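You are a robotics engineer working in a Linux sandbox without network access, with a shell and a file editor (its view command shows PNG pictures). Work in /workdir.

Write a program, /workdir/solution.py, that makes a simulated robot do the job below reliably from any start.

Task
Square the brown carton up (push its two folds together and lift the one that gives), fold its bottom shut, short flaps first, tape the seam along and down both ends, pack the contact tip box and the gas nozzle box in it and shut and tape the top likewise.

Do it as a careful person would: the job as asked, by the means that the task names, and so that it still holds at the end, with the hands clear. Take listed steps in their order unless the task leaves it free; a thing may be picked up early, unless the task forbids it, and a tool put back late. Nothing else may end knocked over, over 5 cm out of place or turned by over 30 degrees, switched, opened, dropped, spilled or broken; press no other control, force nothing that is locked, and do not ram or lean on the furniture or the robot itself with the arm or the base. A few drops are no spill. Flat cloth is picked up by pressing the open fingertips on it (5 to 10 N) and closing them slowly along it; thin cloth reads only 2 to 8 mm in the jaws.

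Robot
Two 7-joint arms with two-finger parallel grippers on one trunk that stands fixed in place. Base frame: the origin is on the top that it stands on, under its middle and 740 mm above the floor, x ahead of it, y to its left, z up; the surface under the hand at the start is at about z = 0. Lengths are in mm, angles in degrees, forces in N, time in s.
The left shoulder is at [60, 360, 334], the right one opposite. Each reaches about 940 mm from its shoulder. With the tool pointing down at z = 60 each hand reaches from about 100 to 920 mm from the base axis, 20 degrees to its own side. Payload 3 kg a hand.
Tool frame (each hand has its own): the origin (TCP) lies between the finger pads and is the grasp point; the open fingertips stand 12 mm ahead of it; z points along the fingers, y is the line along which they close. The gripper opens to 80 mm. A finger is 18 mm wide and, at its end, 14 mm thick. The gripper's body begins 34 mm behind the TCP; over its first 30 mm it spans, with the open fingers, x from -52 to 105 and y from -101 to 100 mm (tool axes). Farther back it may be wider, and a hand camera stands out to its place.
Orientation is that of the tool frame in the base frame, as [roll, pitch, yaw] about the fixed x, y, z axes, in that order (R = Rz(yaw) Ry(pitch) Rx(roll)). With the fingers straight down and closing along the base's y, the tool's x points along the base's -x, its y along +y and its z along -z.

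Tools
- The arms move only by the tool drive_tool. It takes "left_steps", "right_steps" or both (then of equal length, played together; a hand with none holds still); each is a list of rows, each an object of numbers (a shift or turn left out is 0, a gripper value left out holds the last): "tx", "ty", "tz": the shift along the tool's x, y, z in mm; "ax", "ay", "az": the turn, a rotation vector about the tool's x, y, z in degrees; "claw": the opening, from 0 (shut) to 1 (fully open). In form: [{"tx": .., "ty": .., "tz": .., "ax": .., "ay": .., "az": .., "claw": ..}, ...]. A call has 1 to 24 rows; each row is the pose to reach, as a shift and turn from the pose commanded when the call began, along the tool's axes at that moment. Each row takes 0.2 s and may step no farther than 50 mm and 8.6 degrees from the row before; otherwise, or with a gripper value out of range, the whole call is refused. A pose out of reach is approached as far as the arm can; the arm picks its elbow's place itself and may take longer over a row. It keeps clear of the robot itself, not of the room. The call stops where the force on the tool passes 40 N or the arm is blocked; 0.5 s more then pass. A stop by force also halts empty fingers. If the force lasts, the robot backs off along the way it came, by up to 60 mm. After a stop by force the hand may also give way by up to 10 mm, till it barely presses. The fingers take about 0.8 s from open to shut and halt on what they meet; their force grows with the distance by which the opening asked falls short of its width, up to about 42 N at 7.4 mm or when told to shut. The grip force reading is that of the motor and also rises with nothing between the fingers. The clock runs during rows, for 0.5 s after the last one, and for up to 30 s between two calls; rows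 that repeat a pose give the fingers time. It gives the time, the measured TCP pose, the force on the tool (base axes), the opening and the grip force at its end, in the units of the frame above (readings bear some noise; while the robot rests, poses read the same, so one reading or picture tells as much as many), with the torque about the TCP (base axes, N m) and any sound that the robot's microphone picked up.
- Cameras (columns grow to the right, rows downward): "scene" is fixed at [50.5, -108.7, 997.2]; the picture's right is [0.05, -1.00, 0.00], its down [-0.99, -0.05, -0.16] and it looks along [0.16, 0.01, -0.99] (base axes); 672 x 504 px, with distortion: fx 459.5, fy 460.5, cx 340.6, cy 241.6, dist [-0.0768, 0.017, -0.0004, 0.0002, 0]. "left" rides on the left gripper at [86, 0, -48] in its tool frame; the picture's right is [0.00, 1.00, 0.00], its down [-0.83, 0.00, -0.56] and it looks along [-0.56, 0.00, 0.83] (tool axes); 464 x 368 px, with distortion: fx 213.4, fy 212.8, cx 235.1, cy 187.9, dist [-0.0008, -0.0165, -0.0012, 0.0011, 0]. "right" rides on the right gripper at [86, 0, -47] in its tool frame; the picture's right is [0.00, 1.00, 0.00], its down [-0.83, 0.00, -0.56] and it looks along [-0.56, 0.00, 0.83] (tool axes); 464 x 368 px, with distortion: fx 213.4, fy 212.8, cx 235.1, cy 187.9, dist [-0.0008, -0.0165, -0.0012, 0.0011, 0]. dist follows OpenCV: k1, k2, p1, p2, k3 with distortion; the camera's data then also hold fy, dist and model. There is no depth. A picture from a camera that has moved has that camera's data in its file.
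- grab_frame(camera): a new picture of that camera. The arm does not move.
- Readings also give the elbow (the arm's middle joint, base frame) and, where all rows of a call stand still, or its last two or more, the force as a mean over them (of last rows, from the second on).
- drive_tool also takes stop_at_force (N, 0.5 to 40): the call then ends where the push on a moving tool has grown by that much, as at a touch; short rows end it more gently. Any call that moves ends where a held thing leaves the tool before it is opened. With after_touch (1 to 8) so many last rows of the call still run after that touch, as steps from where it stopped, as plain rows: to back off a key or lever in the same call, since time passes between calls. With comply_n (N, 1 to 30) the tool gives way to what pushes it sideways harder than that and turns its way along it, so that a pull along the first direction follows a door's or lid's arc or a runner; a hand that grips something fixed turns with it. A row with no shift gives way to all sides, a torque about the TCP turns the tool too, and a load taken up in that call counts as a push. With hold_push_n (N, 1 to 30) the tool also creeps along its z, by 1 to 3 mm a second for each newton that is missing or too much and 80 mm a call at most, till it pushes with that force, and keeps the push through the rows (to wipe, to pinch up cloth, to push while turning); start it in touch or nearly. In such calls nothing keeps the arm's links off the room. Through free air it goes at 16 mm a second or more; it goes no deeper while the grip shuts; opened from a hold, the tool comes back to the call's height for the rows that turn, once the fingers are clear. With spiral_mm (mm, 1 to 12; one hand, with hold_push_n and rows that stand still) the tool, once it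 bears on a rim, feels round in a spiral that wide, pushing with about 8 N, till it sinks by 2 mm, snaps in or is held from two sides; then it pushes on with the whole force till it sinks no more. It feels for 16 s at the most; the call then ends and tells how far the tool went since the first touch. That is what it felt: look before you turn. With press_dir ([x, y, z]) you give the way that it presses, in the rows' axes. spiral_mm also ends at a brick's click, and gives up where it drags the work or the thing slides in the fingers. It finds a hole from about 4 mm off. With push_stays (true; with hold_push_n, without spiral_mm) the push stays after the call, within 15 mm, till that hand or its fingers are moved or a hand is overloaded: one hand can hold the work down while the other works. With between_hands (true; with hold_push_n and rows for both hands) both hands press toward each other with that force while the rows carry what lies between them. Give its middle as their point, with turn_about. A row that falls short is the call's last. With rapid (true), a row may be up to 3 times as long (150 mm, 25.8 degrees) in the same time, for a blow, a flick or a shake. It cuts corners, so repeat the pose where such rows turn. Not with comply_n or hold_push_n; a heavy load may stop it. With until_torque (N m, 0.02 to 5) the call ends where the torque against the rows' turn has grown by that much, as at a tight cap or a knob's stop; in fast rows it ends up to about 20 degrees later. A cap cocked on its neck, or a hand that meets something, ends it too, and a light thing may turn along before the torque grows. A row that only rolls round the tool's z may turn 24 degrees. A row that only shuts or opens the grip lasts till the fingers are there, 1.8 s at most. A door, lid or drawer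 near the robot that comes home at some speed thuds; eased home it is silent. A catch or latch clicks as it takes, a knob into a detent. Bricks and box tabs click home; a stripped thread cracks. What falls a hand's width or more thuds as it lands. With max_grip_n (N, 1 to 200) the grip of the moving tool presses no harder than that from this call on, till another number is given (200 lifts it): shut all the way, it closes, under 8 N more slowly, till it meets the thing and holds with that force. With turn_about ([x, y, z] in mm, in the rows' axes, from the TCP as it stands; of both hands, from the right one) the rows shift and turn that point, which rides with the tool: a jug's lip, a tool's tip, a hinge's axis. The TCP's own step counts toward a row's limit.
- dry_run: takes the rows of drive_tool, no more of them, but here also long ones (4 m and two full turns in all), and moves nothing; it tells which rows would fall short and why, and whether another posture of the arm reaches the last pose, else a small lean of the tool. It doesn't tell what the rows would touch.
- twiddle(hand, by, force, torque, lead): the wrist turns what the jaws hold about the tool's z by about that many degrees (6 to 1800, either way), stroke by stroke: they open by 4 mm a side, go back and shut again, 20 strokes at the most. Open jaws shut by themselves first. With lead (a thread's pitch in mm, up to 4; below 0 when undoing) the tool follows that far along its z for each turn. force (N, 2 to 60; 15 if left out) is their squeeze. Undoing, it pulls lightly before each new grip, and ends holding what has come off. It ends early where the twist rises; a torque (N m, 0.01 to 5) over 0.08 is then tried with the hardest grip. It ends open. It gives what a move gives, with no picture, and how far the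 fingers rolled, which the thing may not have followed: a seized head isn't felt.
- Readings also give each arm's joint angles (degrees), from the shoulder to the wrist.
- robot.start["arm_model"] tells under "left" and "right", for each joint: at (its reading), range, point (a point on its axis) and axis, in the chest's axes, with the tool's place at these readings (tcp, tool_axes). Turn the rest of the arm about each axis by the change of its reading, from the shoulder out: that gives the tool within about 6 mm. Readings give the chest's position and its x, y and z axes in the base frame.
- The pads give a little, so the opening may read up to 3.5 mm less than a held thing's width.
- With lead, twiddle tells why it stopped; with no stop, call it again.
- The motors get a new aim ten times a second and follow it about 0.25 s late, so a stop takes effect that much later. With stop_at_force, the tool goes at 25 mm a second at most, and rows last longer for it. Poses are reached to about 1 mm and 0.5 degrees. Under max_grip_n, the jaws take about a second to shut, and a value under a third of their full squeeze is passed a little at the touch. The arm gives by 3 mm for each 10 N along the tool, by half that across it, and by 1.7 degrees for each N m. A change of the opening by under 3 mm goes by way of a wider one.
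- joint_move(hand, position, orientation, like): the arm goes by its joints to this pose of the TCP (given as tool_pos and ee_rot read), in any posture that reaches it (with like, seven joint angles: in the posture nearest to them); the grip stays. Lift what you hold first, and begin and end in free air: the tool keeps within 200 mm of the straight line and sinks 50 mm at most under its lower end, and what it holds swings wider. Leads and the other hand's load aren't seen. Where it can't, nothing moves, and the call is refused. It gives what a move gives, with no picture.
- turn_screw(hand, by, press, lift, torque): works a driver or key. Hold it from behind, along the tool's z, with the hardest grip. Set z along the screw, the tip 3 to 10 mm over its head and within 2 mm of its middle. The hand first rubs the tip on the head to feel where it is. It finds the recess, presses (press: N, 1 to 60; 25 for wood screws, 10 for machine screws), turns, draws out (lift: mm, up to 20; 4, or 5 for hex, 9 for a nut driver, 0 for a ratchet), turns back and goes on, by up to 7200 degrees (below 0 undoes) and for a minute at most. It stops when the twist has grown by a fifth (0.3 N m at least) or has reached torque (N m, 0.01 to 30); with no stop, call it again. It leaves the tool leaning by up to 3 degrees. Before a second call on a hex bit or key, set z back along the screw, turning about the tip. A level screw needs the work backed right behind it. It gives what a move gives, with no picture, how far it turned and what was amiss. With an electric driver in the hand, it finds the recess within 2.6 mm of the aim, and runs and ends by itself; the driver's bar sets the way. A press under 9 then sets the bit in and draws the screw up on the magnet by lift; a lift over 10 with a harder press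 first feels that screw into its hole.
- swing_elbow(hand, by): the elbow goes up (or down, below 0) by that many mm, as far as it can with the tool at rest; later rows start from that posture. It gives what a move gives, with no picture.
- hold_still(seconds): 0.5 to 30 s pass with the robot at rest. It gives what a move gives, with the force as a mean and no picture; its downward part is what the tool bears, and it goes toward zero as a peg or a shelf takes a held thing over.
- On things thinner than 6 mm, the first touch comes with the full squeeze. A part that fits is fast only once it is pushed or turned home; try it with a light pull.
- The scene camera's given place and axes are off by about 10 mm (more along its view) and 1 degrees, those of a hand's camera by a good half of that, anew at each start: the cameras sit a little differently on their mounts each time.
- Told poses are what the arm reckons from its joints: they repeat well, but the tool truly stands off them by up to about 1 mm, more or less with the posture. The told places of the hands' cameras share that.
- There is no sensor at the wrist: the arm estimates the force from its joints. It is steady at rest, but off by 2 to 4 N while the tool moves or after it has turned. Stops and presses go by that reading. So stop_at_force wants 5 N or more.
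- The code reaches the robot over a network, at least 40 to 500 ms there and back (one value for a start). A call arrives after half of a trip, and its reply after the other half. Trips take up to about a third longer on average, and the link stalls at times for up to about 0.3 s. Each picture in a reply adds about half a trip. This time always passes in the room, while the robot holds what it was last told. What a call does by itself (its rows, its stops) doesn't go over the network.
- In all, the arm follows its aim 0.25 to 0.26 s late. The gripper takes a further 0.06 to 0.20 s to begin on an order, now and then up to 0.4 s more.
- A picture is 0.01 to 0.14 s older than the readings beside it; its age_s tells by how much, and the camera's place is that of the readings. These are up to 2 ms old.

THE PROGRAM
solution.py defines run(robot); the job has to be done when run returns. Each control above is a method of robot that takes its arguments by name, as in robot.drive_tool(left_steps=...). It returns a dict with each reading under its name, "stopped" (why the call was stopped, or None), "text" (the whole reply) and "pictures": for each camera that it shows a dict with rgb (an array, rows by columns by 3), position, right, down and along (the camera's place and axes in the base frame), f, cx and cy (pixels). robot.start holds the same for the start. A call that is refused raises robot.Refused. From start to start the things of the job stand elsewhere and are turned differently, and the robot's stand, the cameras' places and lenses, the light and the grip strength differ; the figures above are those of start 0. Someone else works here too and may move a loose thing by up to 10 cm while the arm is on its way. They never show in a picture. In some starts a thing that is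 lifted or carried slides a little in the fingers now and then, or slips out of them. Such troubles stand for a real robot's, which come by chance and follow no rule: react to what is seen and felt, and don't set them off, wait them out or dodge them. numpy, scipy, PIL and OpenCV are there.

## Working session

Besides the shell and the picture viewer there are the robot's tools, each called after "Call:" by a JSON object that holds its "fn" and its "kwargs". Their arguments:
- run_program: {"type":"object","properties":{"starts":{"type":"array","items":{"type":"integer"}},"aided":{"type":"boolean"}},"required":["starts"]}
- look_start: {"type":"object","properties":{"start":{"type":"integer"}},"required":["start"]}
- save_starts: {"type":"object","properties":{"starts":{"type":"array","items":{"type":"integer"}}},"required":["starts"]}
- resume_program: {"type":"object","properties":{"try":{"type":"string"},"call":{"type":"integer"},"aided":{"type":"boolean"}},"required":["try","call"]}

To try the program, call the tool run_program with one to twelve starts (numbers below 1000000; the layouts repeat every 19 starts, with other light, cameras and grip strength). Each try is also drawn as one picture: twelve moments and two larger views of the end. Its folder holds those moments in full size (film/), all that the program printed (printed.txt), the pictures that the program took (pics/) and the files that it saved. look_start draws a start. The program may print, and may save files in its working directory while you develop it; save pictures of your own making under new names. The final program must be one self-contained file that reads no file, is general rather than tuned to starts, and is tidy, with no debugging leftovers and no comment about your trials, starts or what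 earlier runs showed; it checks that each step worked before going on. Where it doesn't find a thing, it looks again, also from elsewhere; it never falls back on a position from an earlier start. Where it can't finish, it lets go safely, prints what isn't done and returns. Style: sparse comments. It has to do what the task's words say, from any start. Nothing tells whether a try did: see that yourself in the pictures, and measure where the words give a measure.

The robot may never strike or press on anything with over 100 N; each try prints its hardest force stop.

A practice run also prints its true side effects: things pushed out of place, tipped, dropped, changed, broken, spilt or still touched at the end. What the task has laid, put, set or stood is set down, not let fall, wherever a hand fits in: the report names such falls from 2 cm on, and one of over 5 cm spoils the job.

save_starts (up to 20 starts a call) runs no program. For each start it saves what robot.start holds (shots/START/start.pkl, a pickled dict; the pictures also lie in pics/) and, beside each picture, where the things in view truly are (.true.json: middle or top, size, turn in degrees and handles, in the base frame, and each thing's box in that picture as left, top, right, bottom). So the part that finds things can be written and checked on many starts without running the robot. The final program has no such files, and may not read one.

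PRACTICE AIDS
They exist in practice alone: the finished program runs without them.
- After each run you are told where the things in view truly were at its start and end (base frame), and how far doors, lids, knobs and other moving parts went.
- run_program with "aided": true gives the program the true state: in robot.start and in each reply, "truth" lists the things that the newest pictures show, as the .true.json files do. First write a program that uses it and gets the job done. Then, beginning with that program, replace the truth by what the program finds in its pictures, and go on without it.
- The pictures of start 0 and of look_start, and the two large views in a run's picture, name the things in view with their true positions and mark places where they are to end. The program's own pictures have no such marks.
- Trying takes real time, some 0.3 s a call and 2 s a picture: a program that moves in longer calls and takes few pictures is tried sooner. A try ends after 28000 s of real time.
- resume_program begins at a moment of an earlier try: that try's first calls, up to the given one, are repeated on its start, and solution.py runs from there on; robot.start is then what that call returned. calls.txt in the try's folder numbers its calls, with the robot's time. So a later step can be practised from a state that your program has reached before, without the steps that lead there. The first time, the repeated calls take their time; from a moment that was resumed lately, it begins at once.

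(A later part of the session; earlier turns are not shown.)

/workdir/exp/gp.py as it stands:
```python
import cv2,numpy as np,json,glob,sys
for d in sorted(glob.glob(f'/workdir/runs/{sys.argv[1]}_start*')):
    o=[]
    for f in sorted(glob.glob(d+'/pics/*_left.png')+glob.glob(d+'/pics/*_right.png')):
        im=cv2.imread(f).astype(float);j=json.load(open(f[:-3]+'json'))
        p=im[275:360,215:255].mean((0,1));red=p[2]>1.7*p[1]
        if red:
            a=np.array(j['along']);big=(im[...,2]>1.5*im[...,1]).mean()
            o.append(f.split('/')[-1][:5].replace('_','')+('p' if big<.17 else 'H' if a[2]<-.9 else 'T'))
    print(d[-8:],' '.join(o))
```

View /workdir/m2.png

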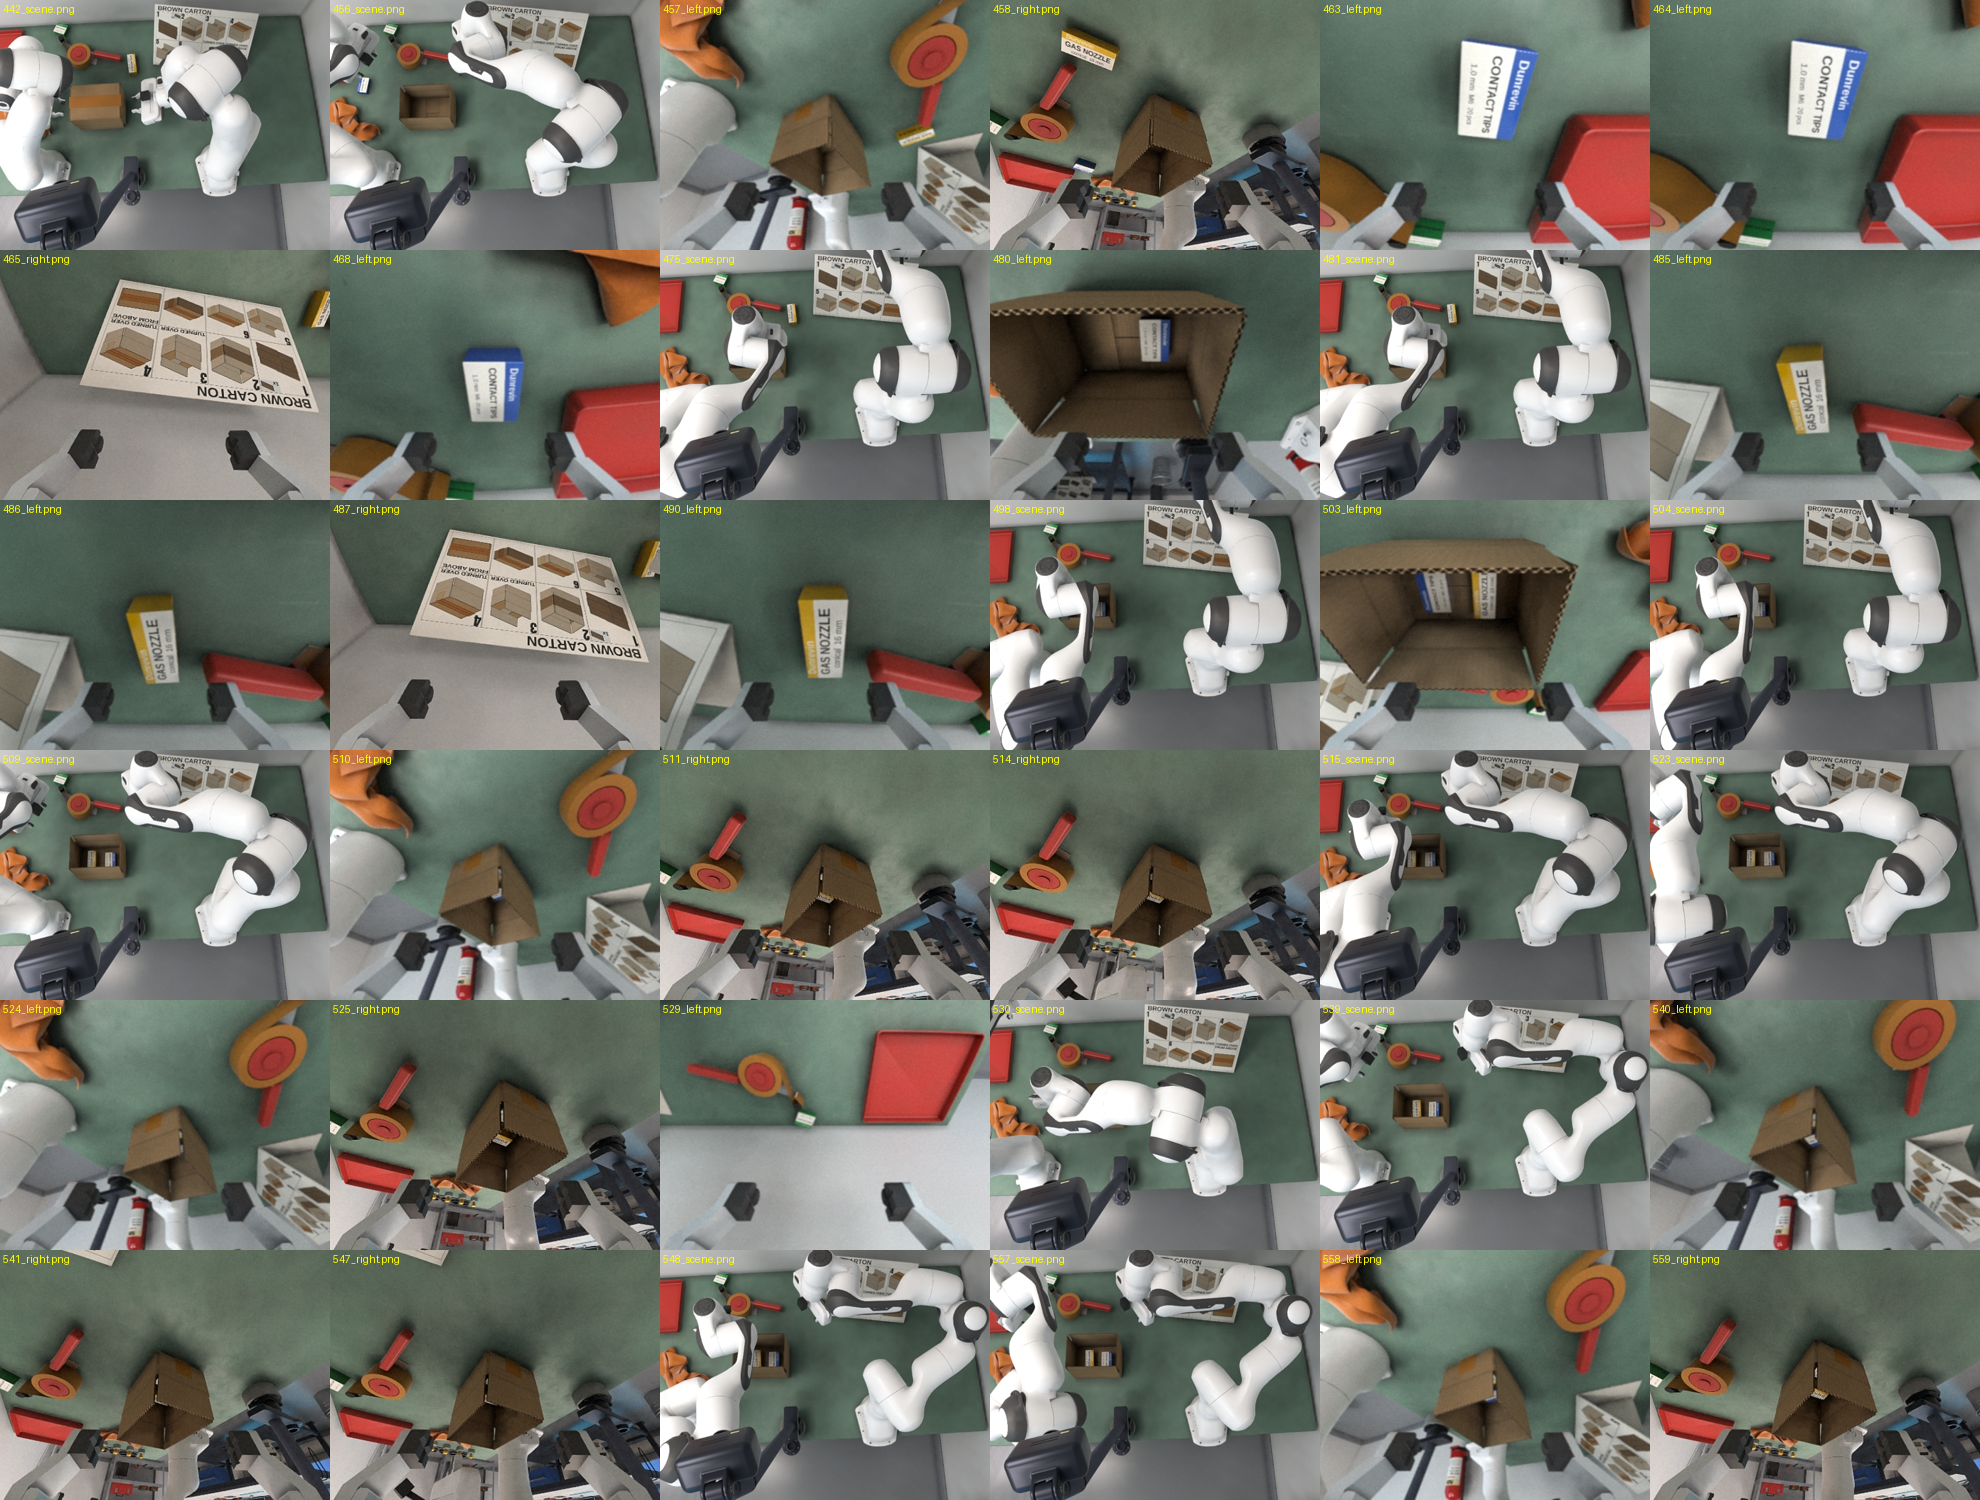

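View /workdir/m3.png

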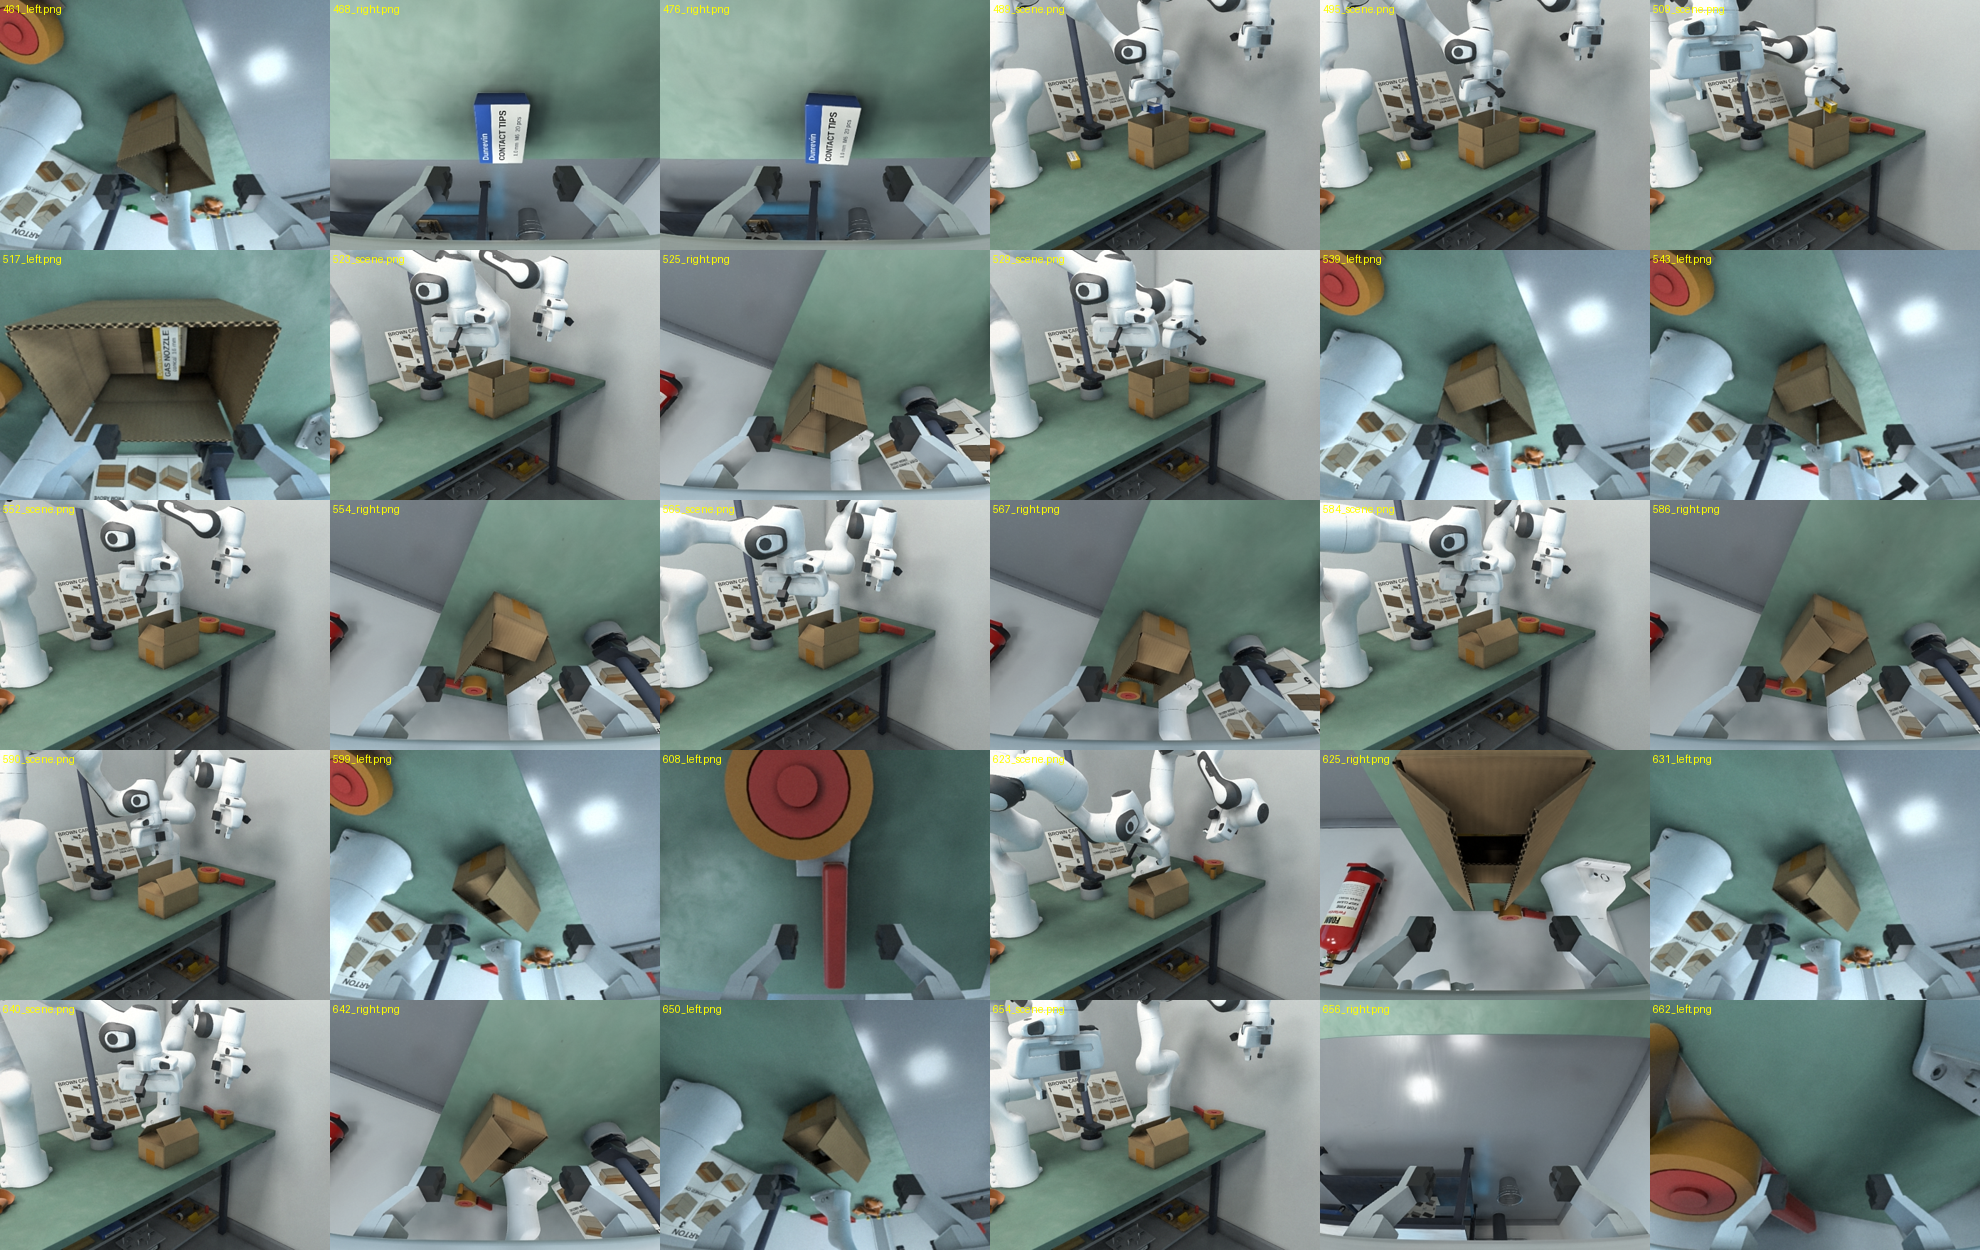

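```bash
cd /workdir; cmp solution.py runs/056_start2020/solution.py && echo tested-file; python3 exp/ends.py 056 | tail; cp m.png m4.png; python3 exp/gp.py 056 | tail -15; grep -n -i -E "debug|truth|open\(|pickle|start [0-9]|layout|trial" solution.py; python3 - <<'E'
from PIL import Image
S=(2010,2011,2012,2013,2015,2017,2018,2019,2020)
M=Image.new('RGB',(1920,1200))
for i,s in enumerate(S):
    m=Image.open(f'/workdir/runs/056_start{s}/film.png').crop((0,600,640,1000));M.paste(m,(i%3*640,i//3*400))
M.save('/workdir/m2.png')
E
```

```text
tested-file
tart2004 
tart2010 556lH
tart2011 057rH 064rH 291lp 298lH 303lT 324lT 327lT 339lT 342lH 534lp 540lH 550lT 570lT 573lT 585lT 590lH 614rp 620rH 627rH 634rp
tart2012 264lH 271lH 276lT 296lT 299lT 311lT 317lH 483lH 489lH 497lT 516lT 519lT 531lT 535lH
tart2013 268lH 274lT 298lT 318lH 485lH 493lT 512lT 516lT 529lH
tart2014 344lH 350lT 371lT 374lT
tart2015 
tart2016 046rH 059rH 067rH 075rH 1096H 1102H 1107H 1114H 282lp 294lp 300lH 307lT 322lT 369lp 375lH 382lT 403lT 406lT 418lT 422lH
tart2017 248lp 254lH 263lT 283lT 286lT 298lT 307lH 476lp 482lH 491lT 510lT 513lT 525lT 534lH
tart2018 276lH 287lT 307lT 325lT
tart2019 
tart2020 055rH 063rH 296lH 303lH 311lT 332lT 335lT 347lT 350lH 502lp 508lH 517lT 537lT 540lT 552lT 554lH 578rp 584rH 590rH 597rH
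```

View /workdir/m4.png

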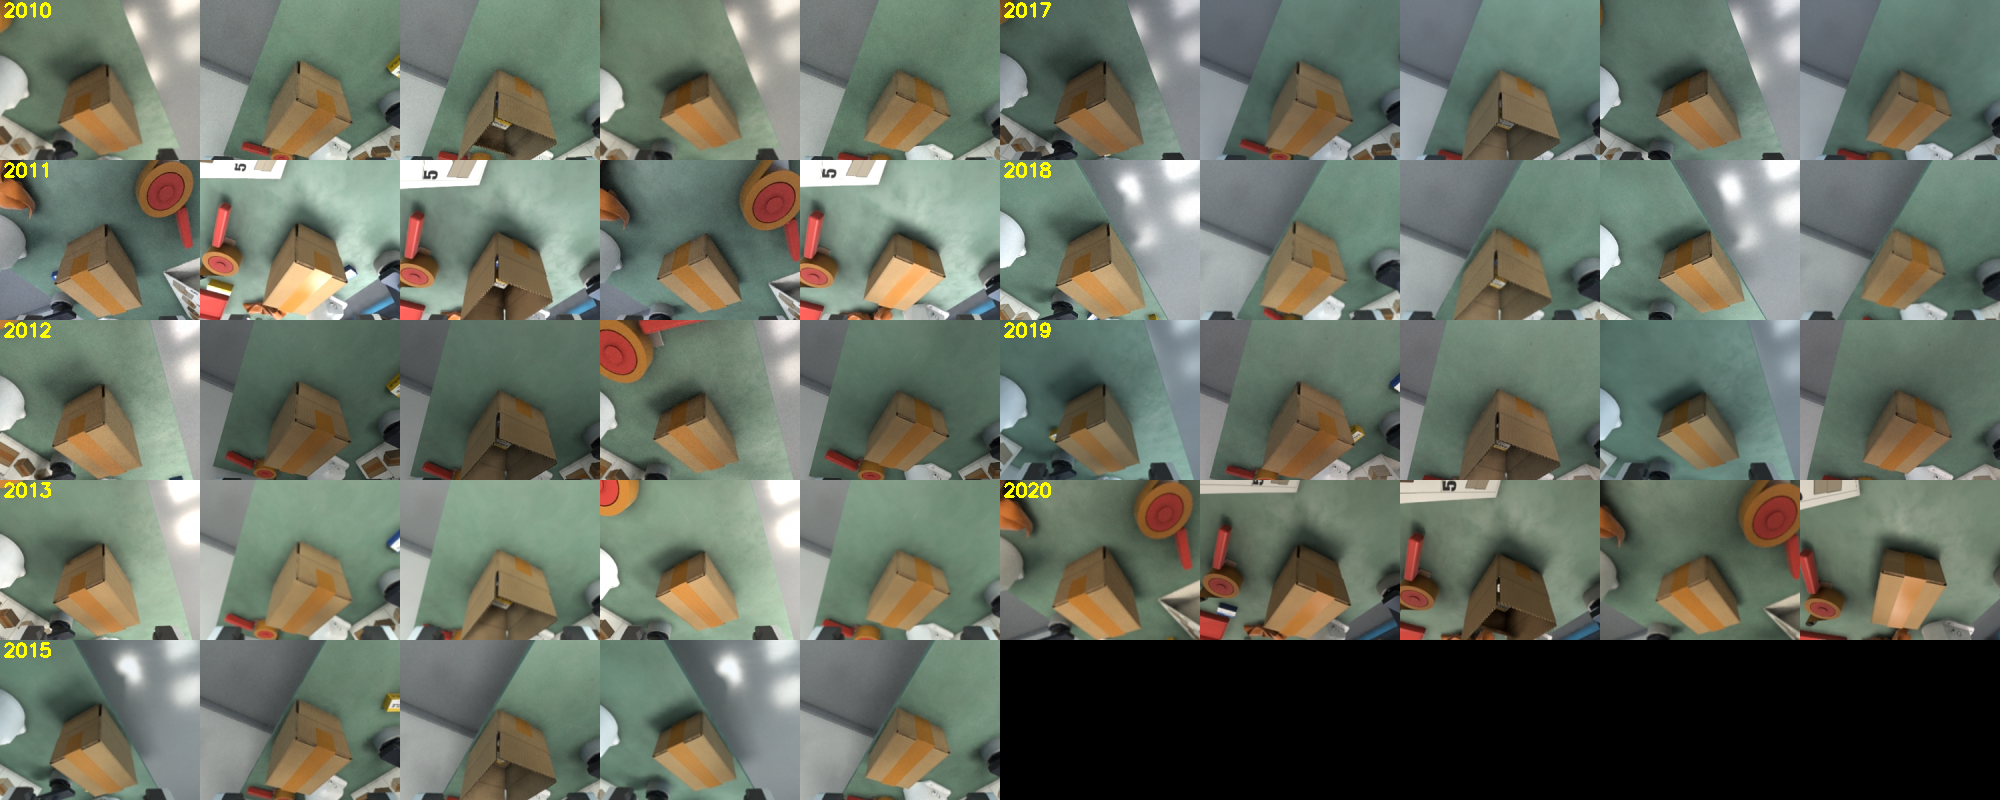

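View /workdir/m2.png

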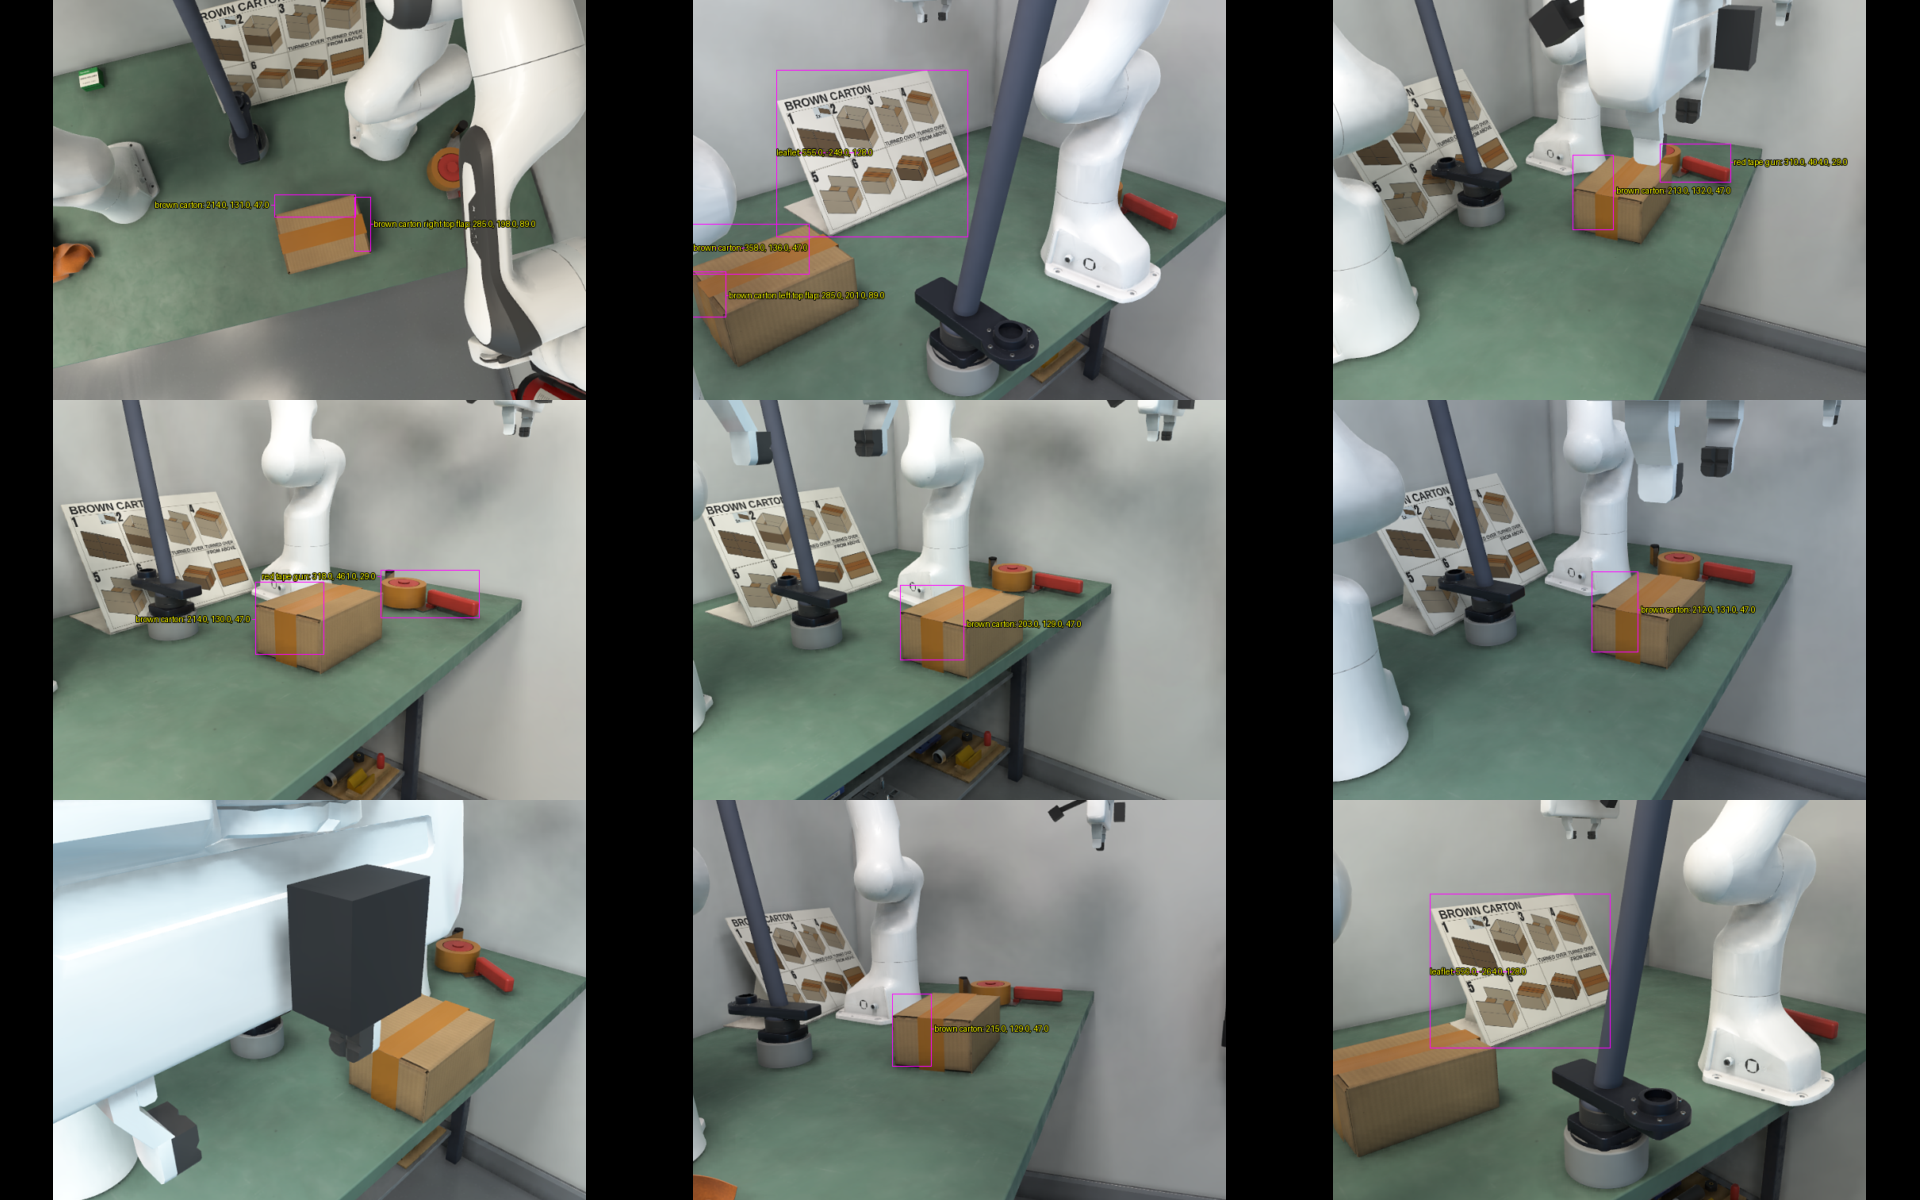

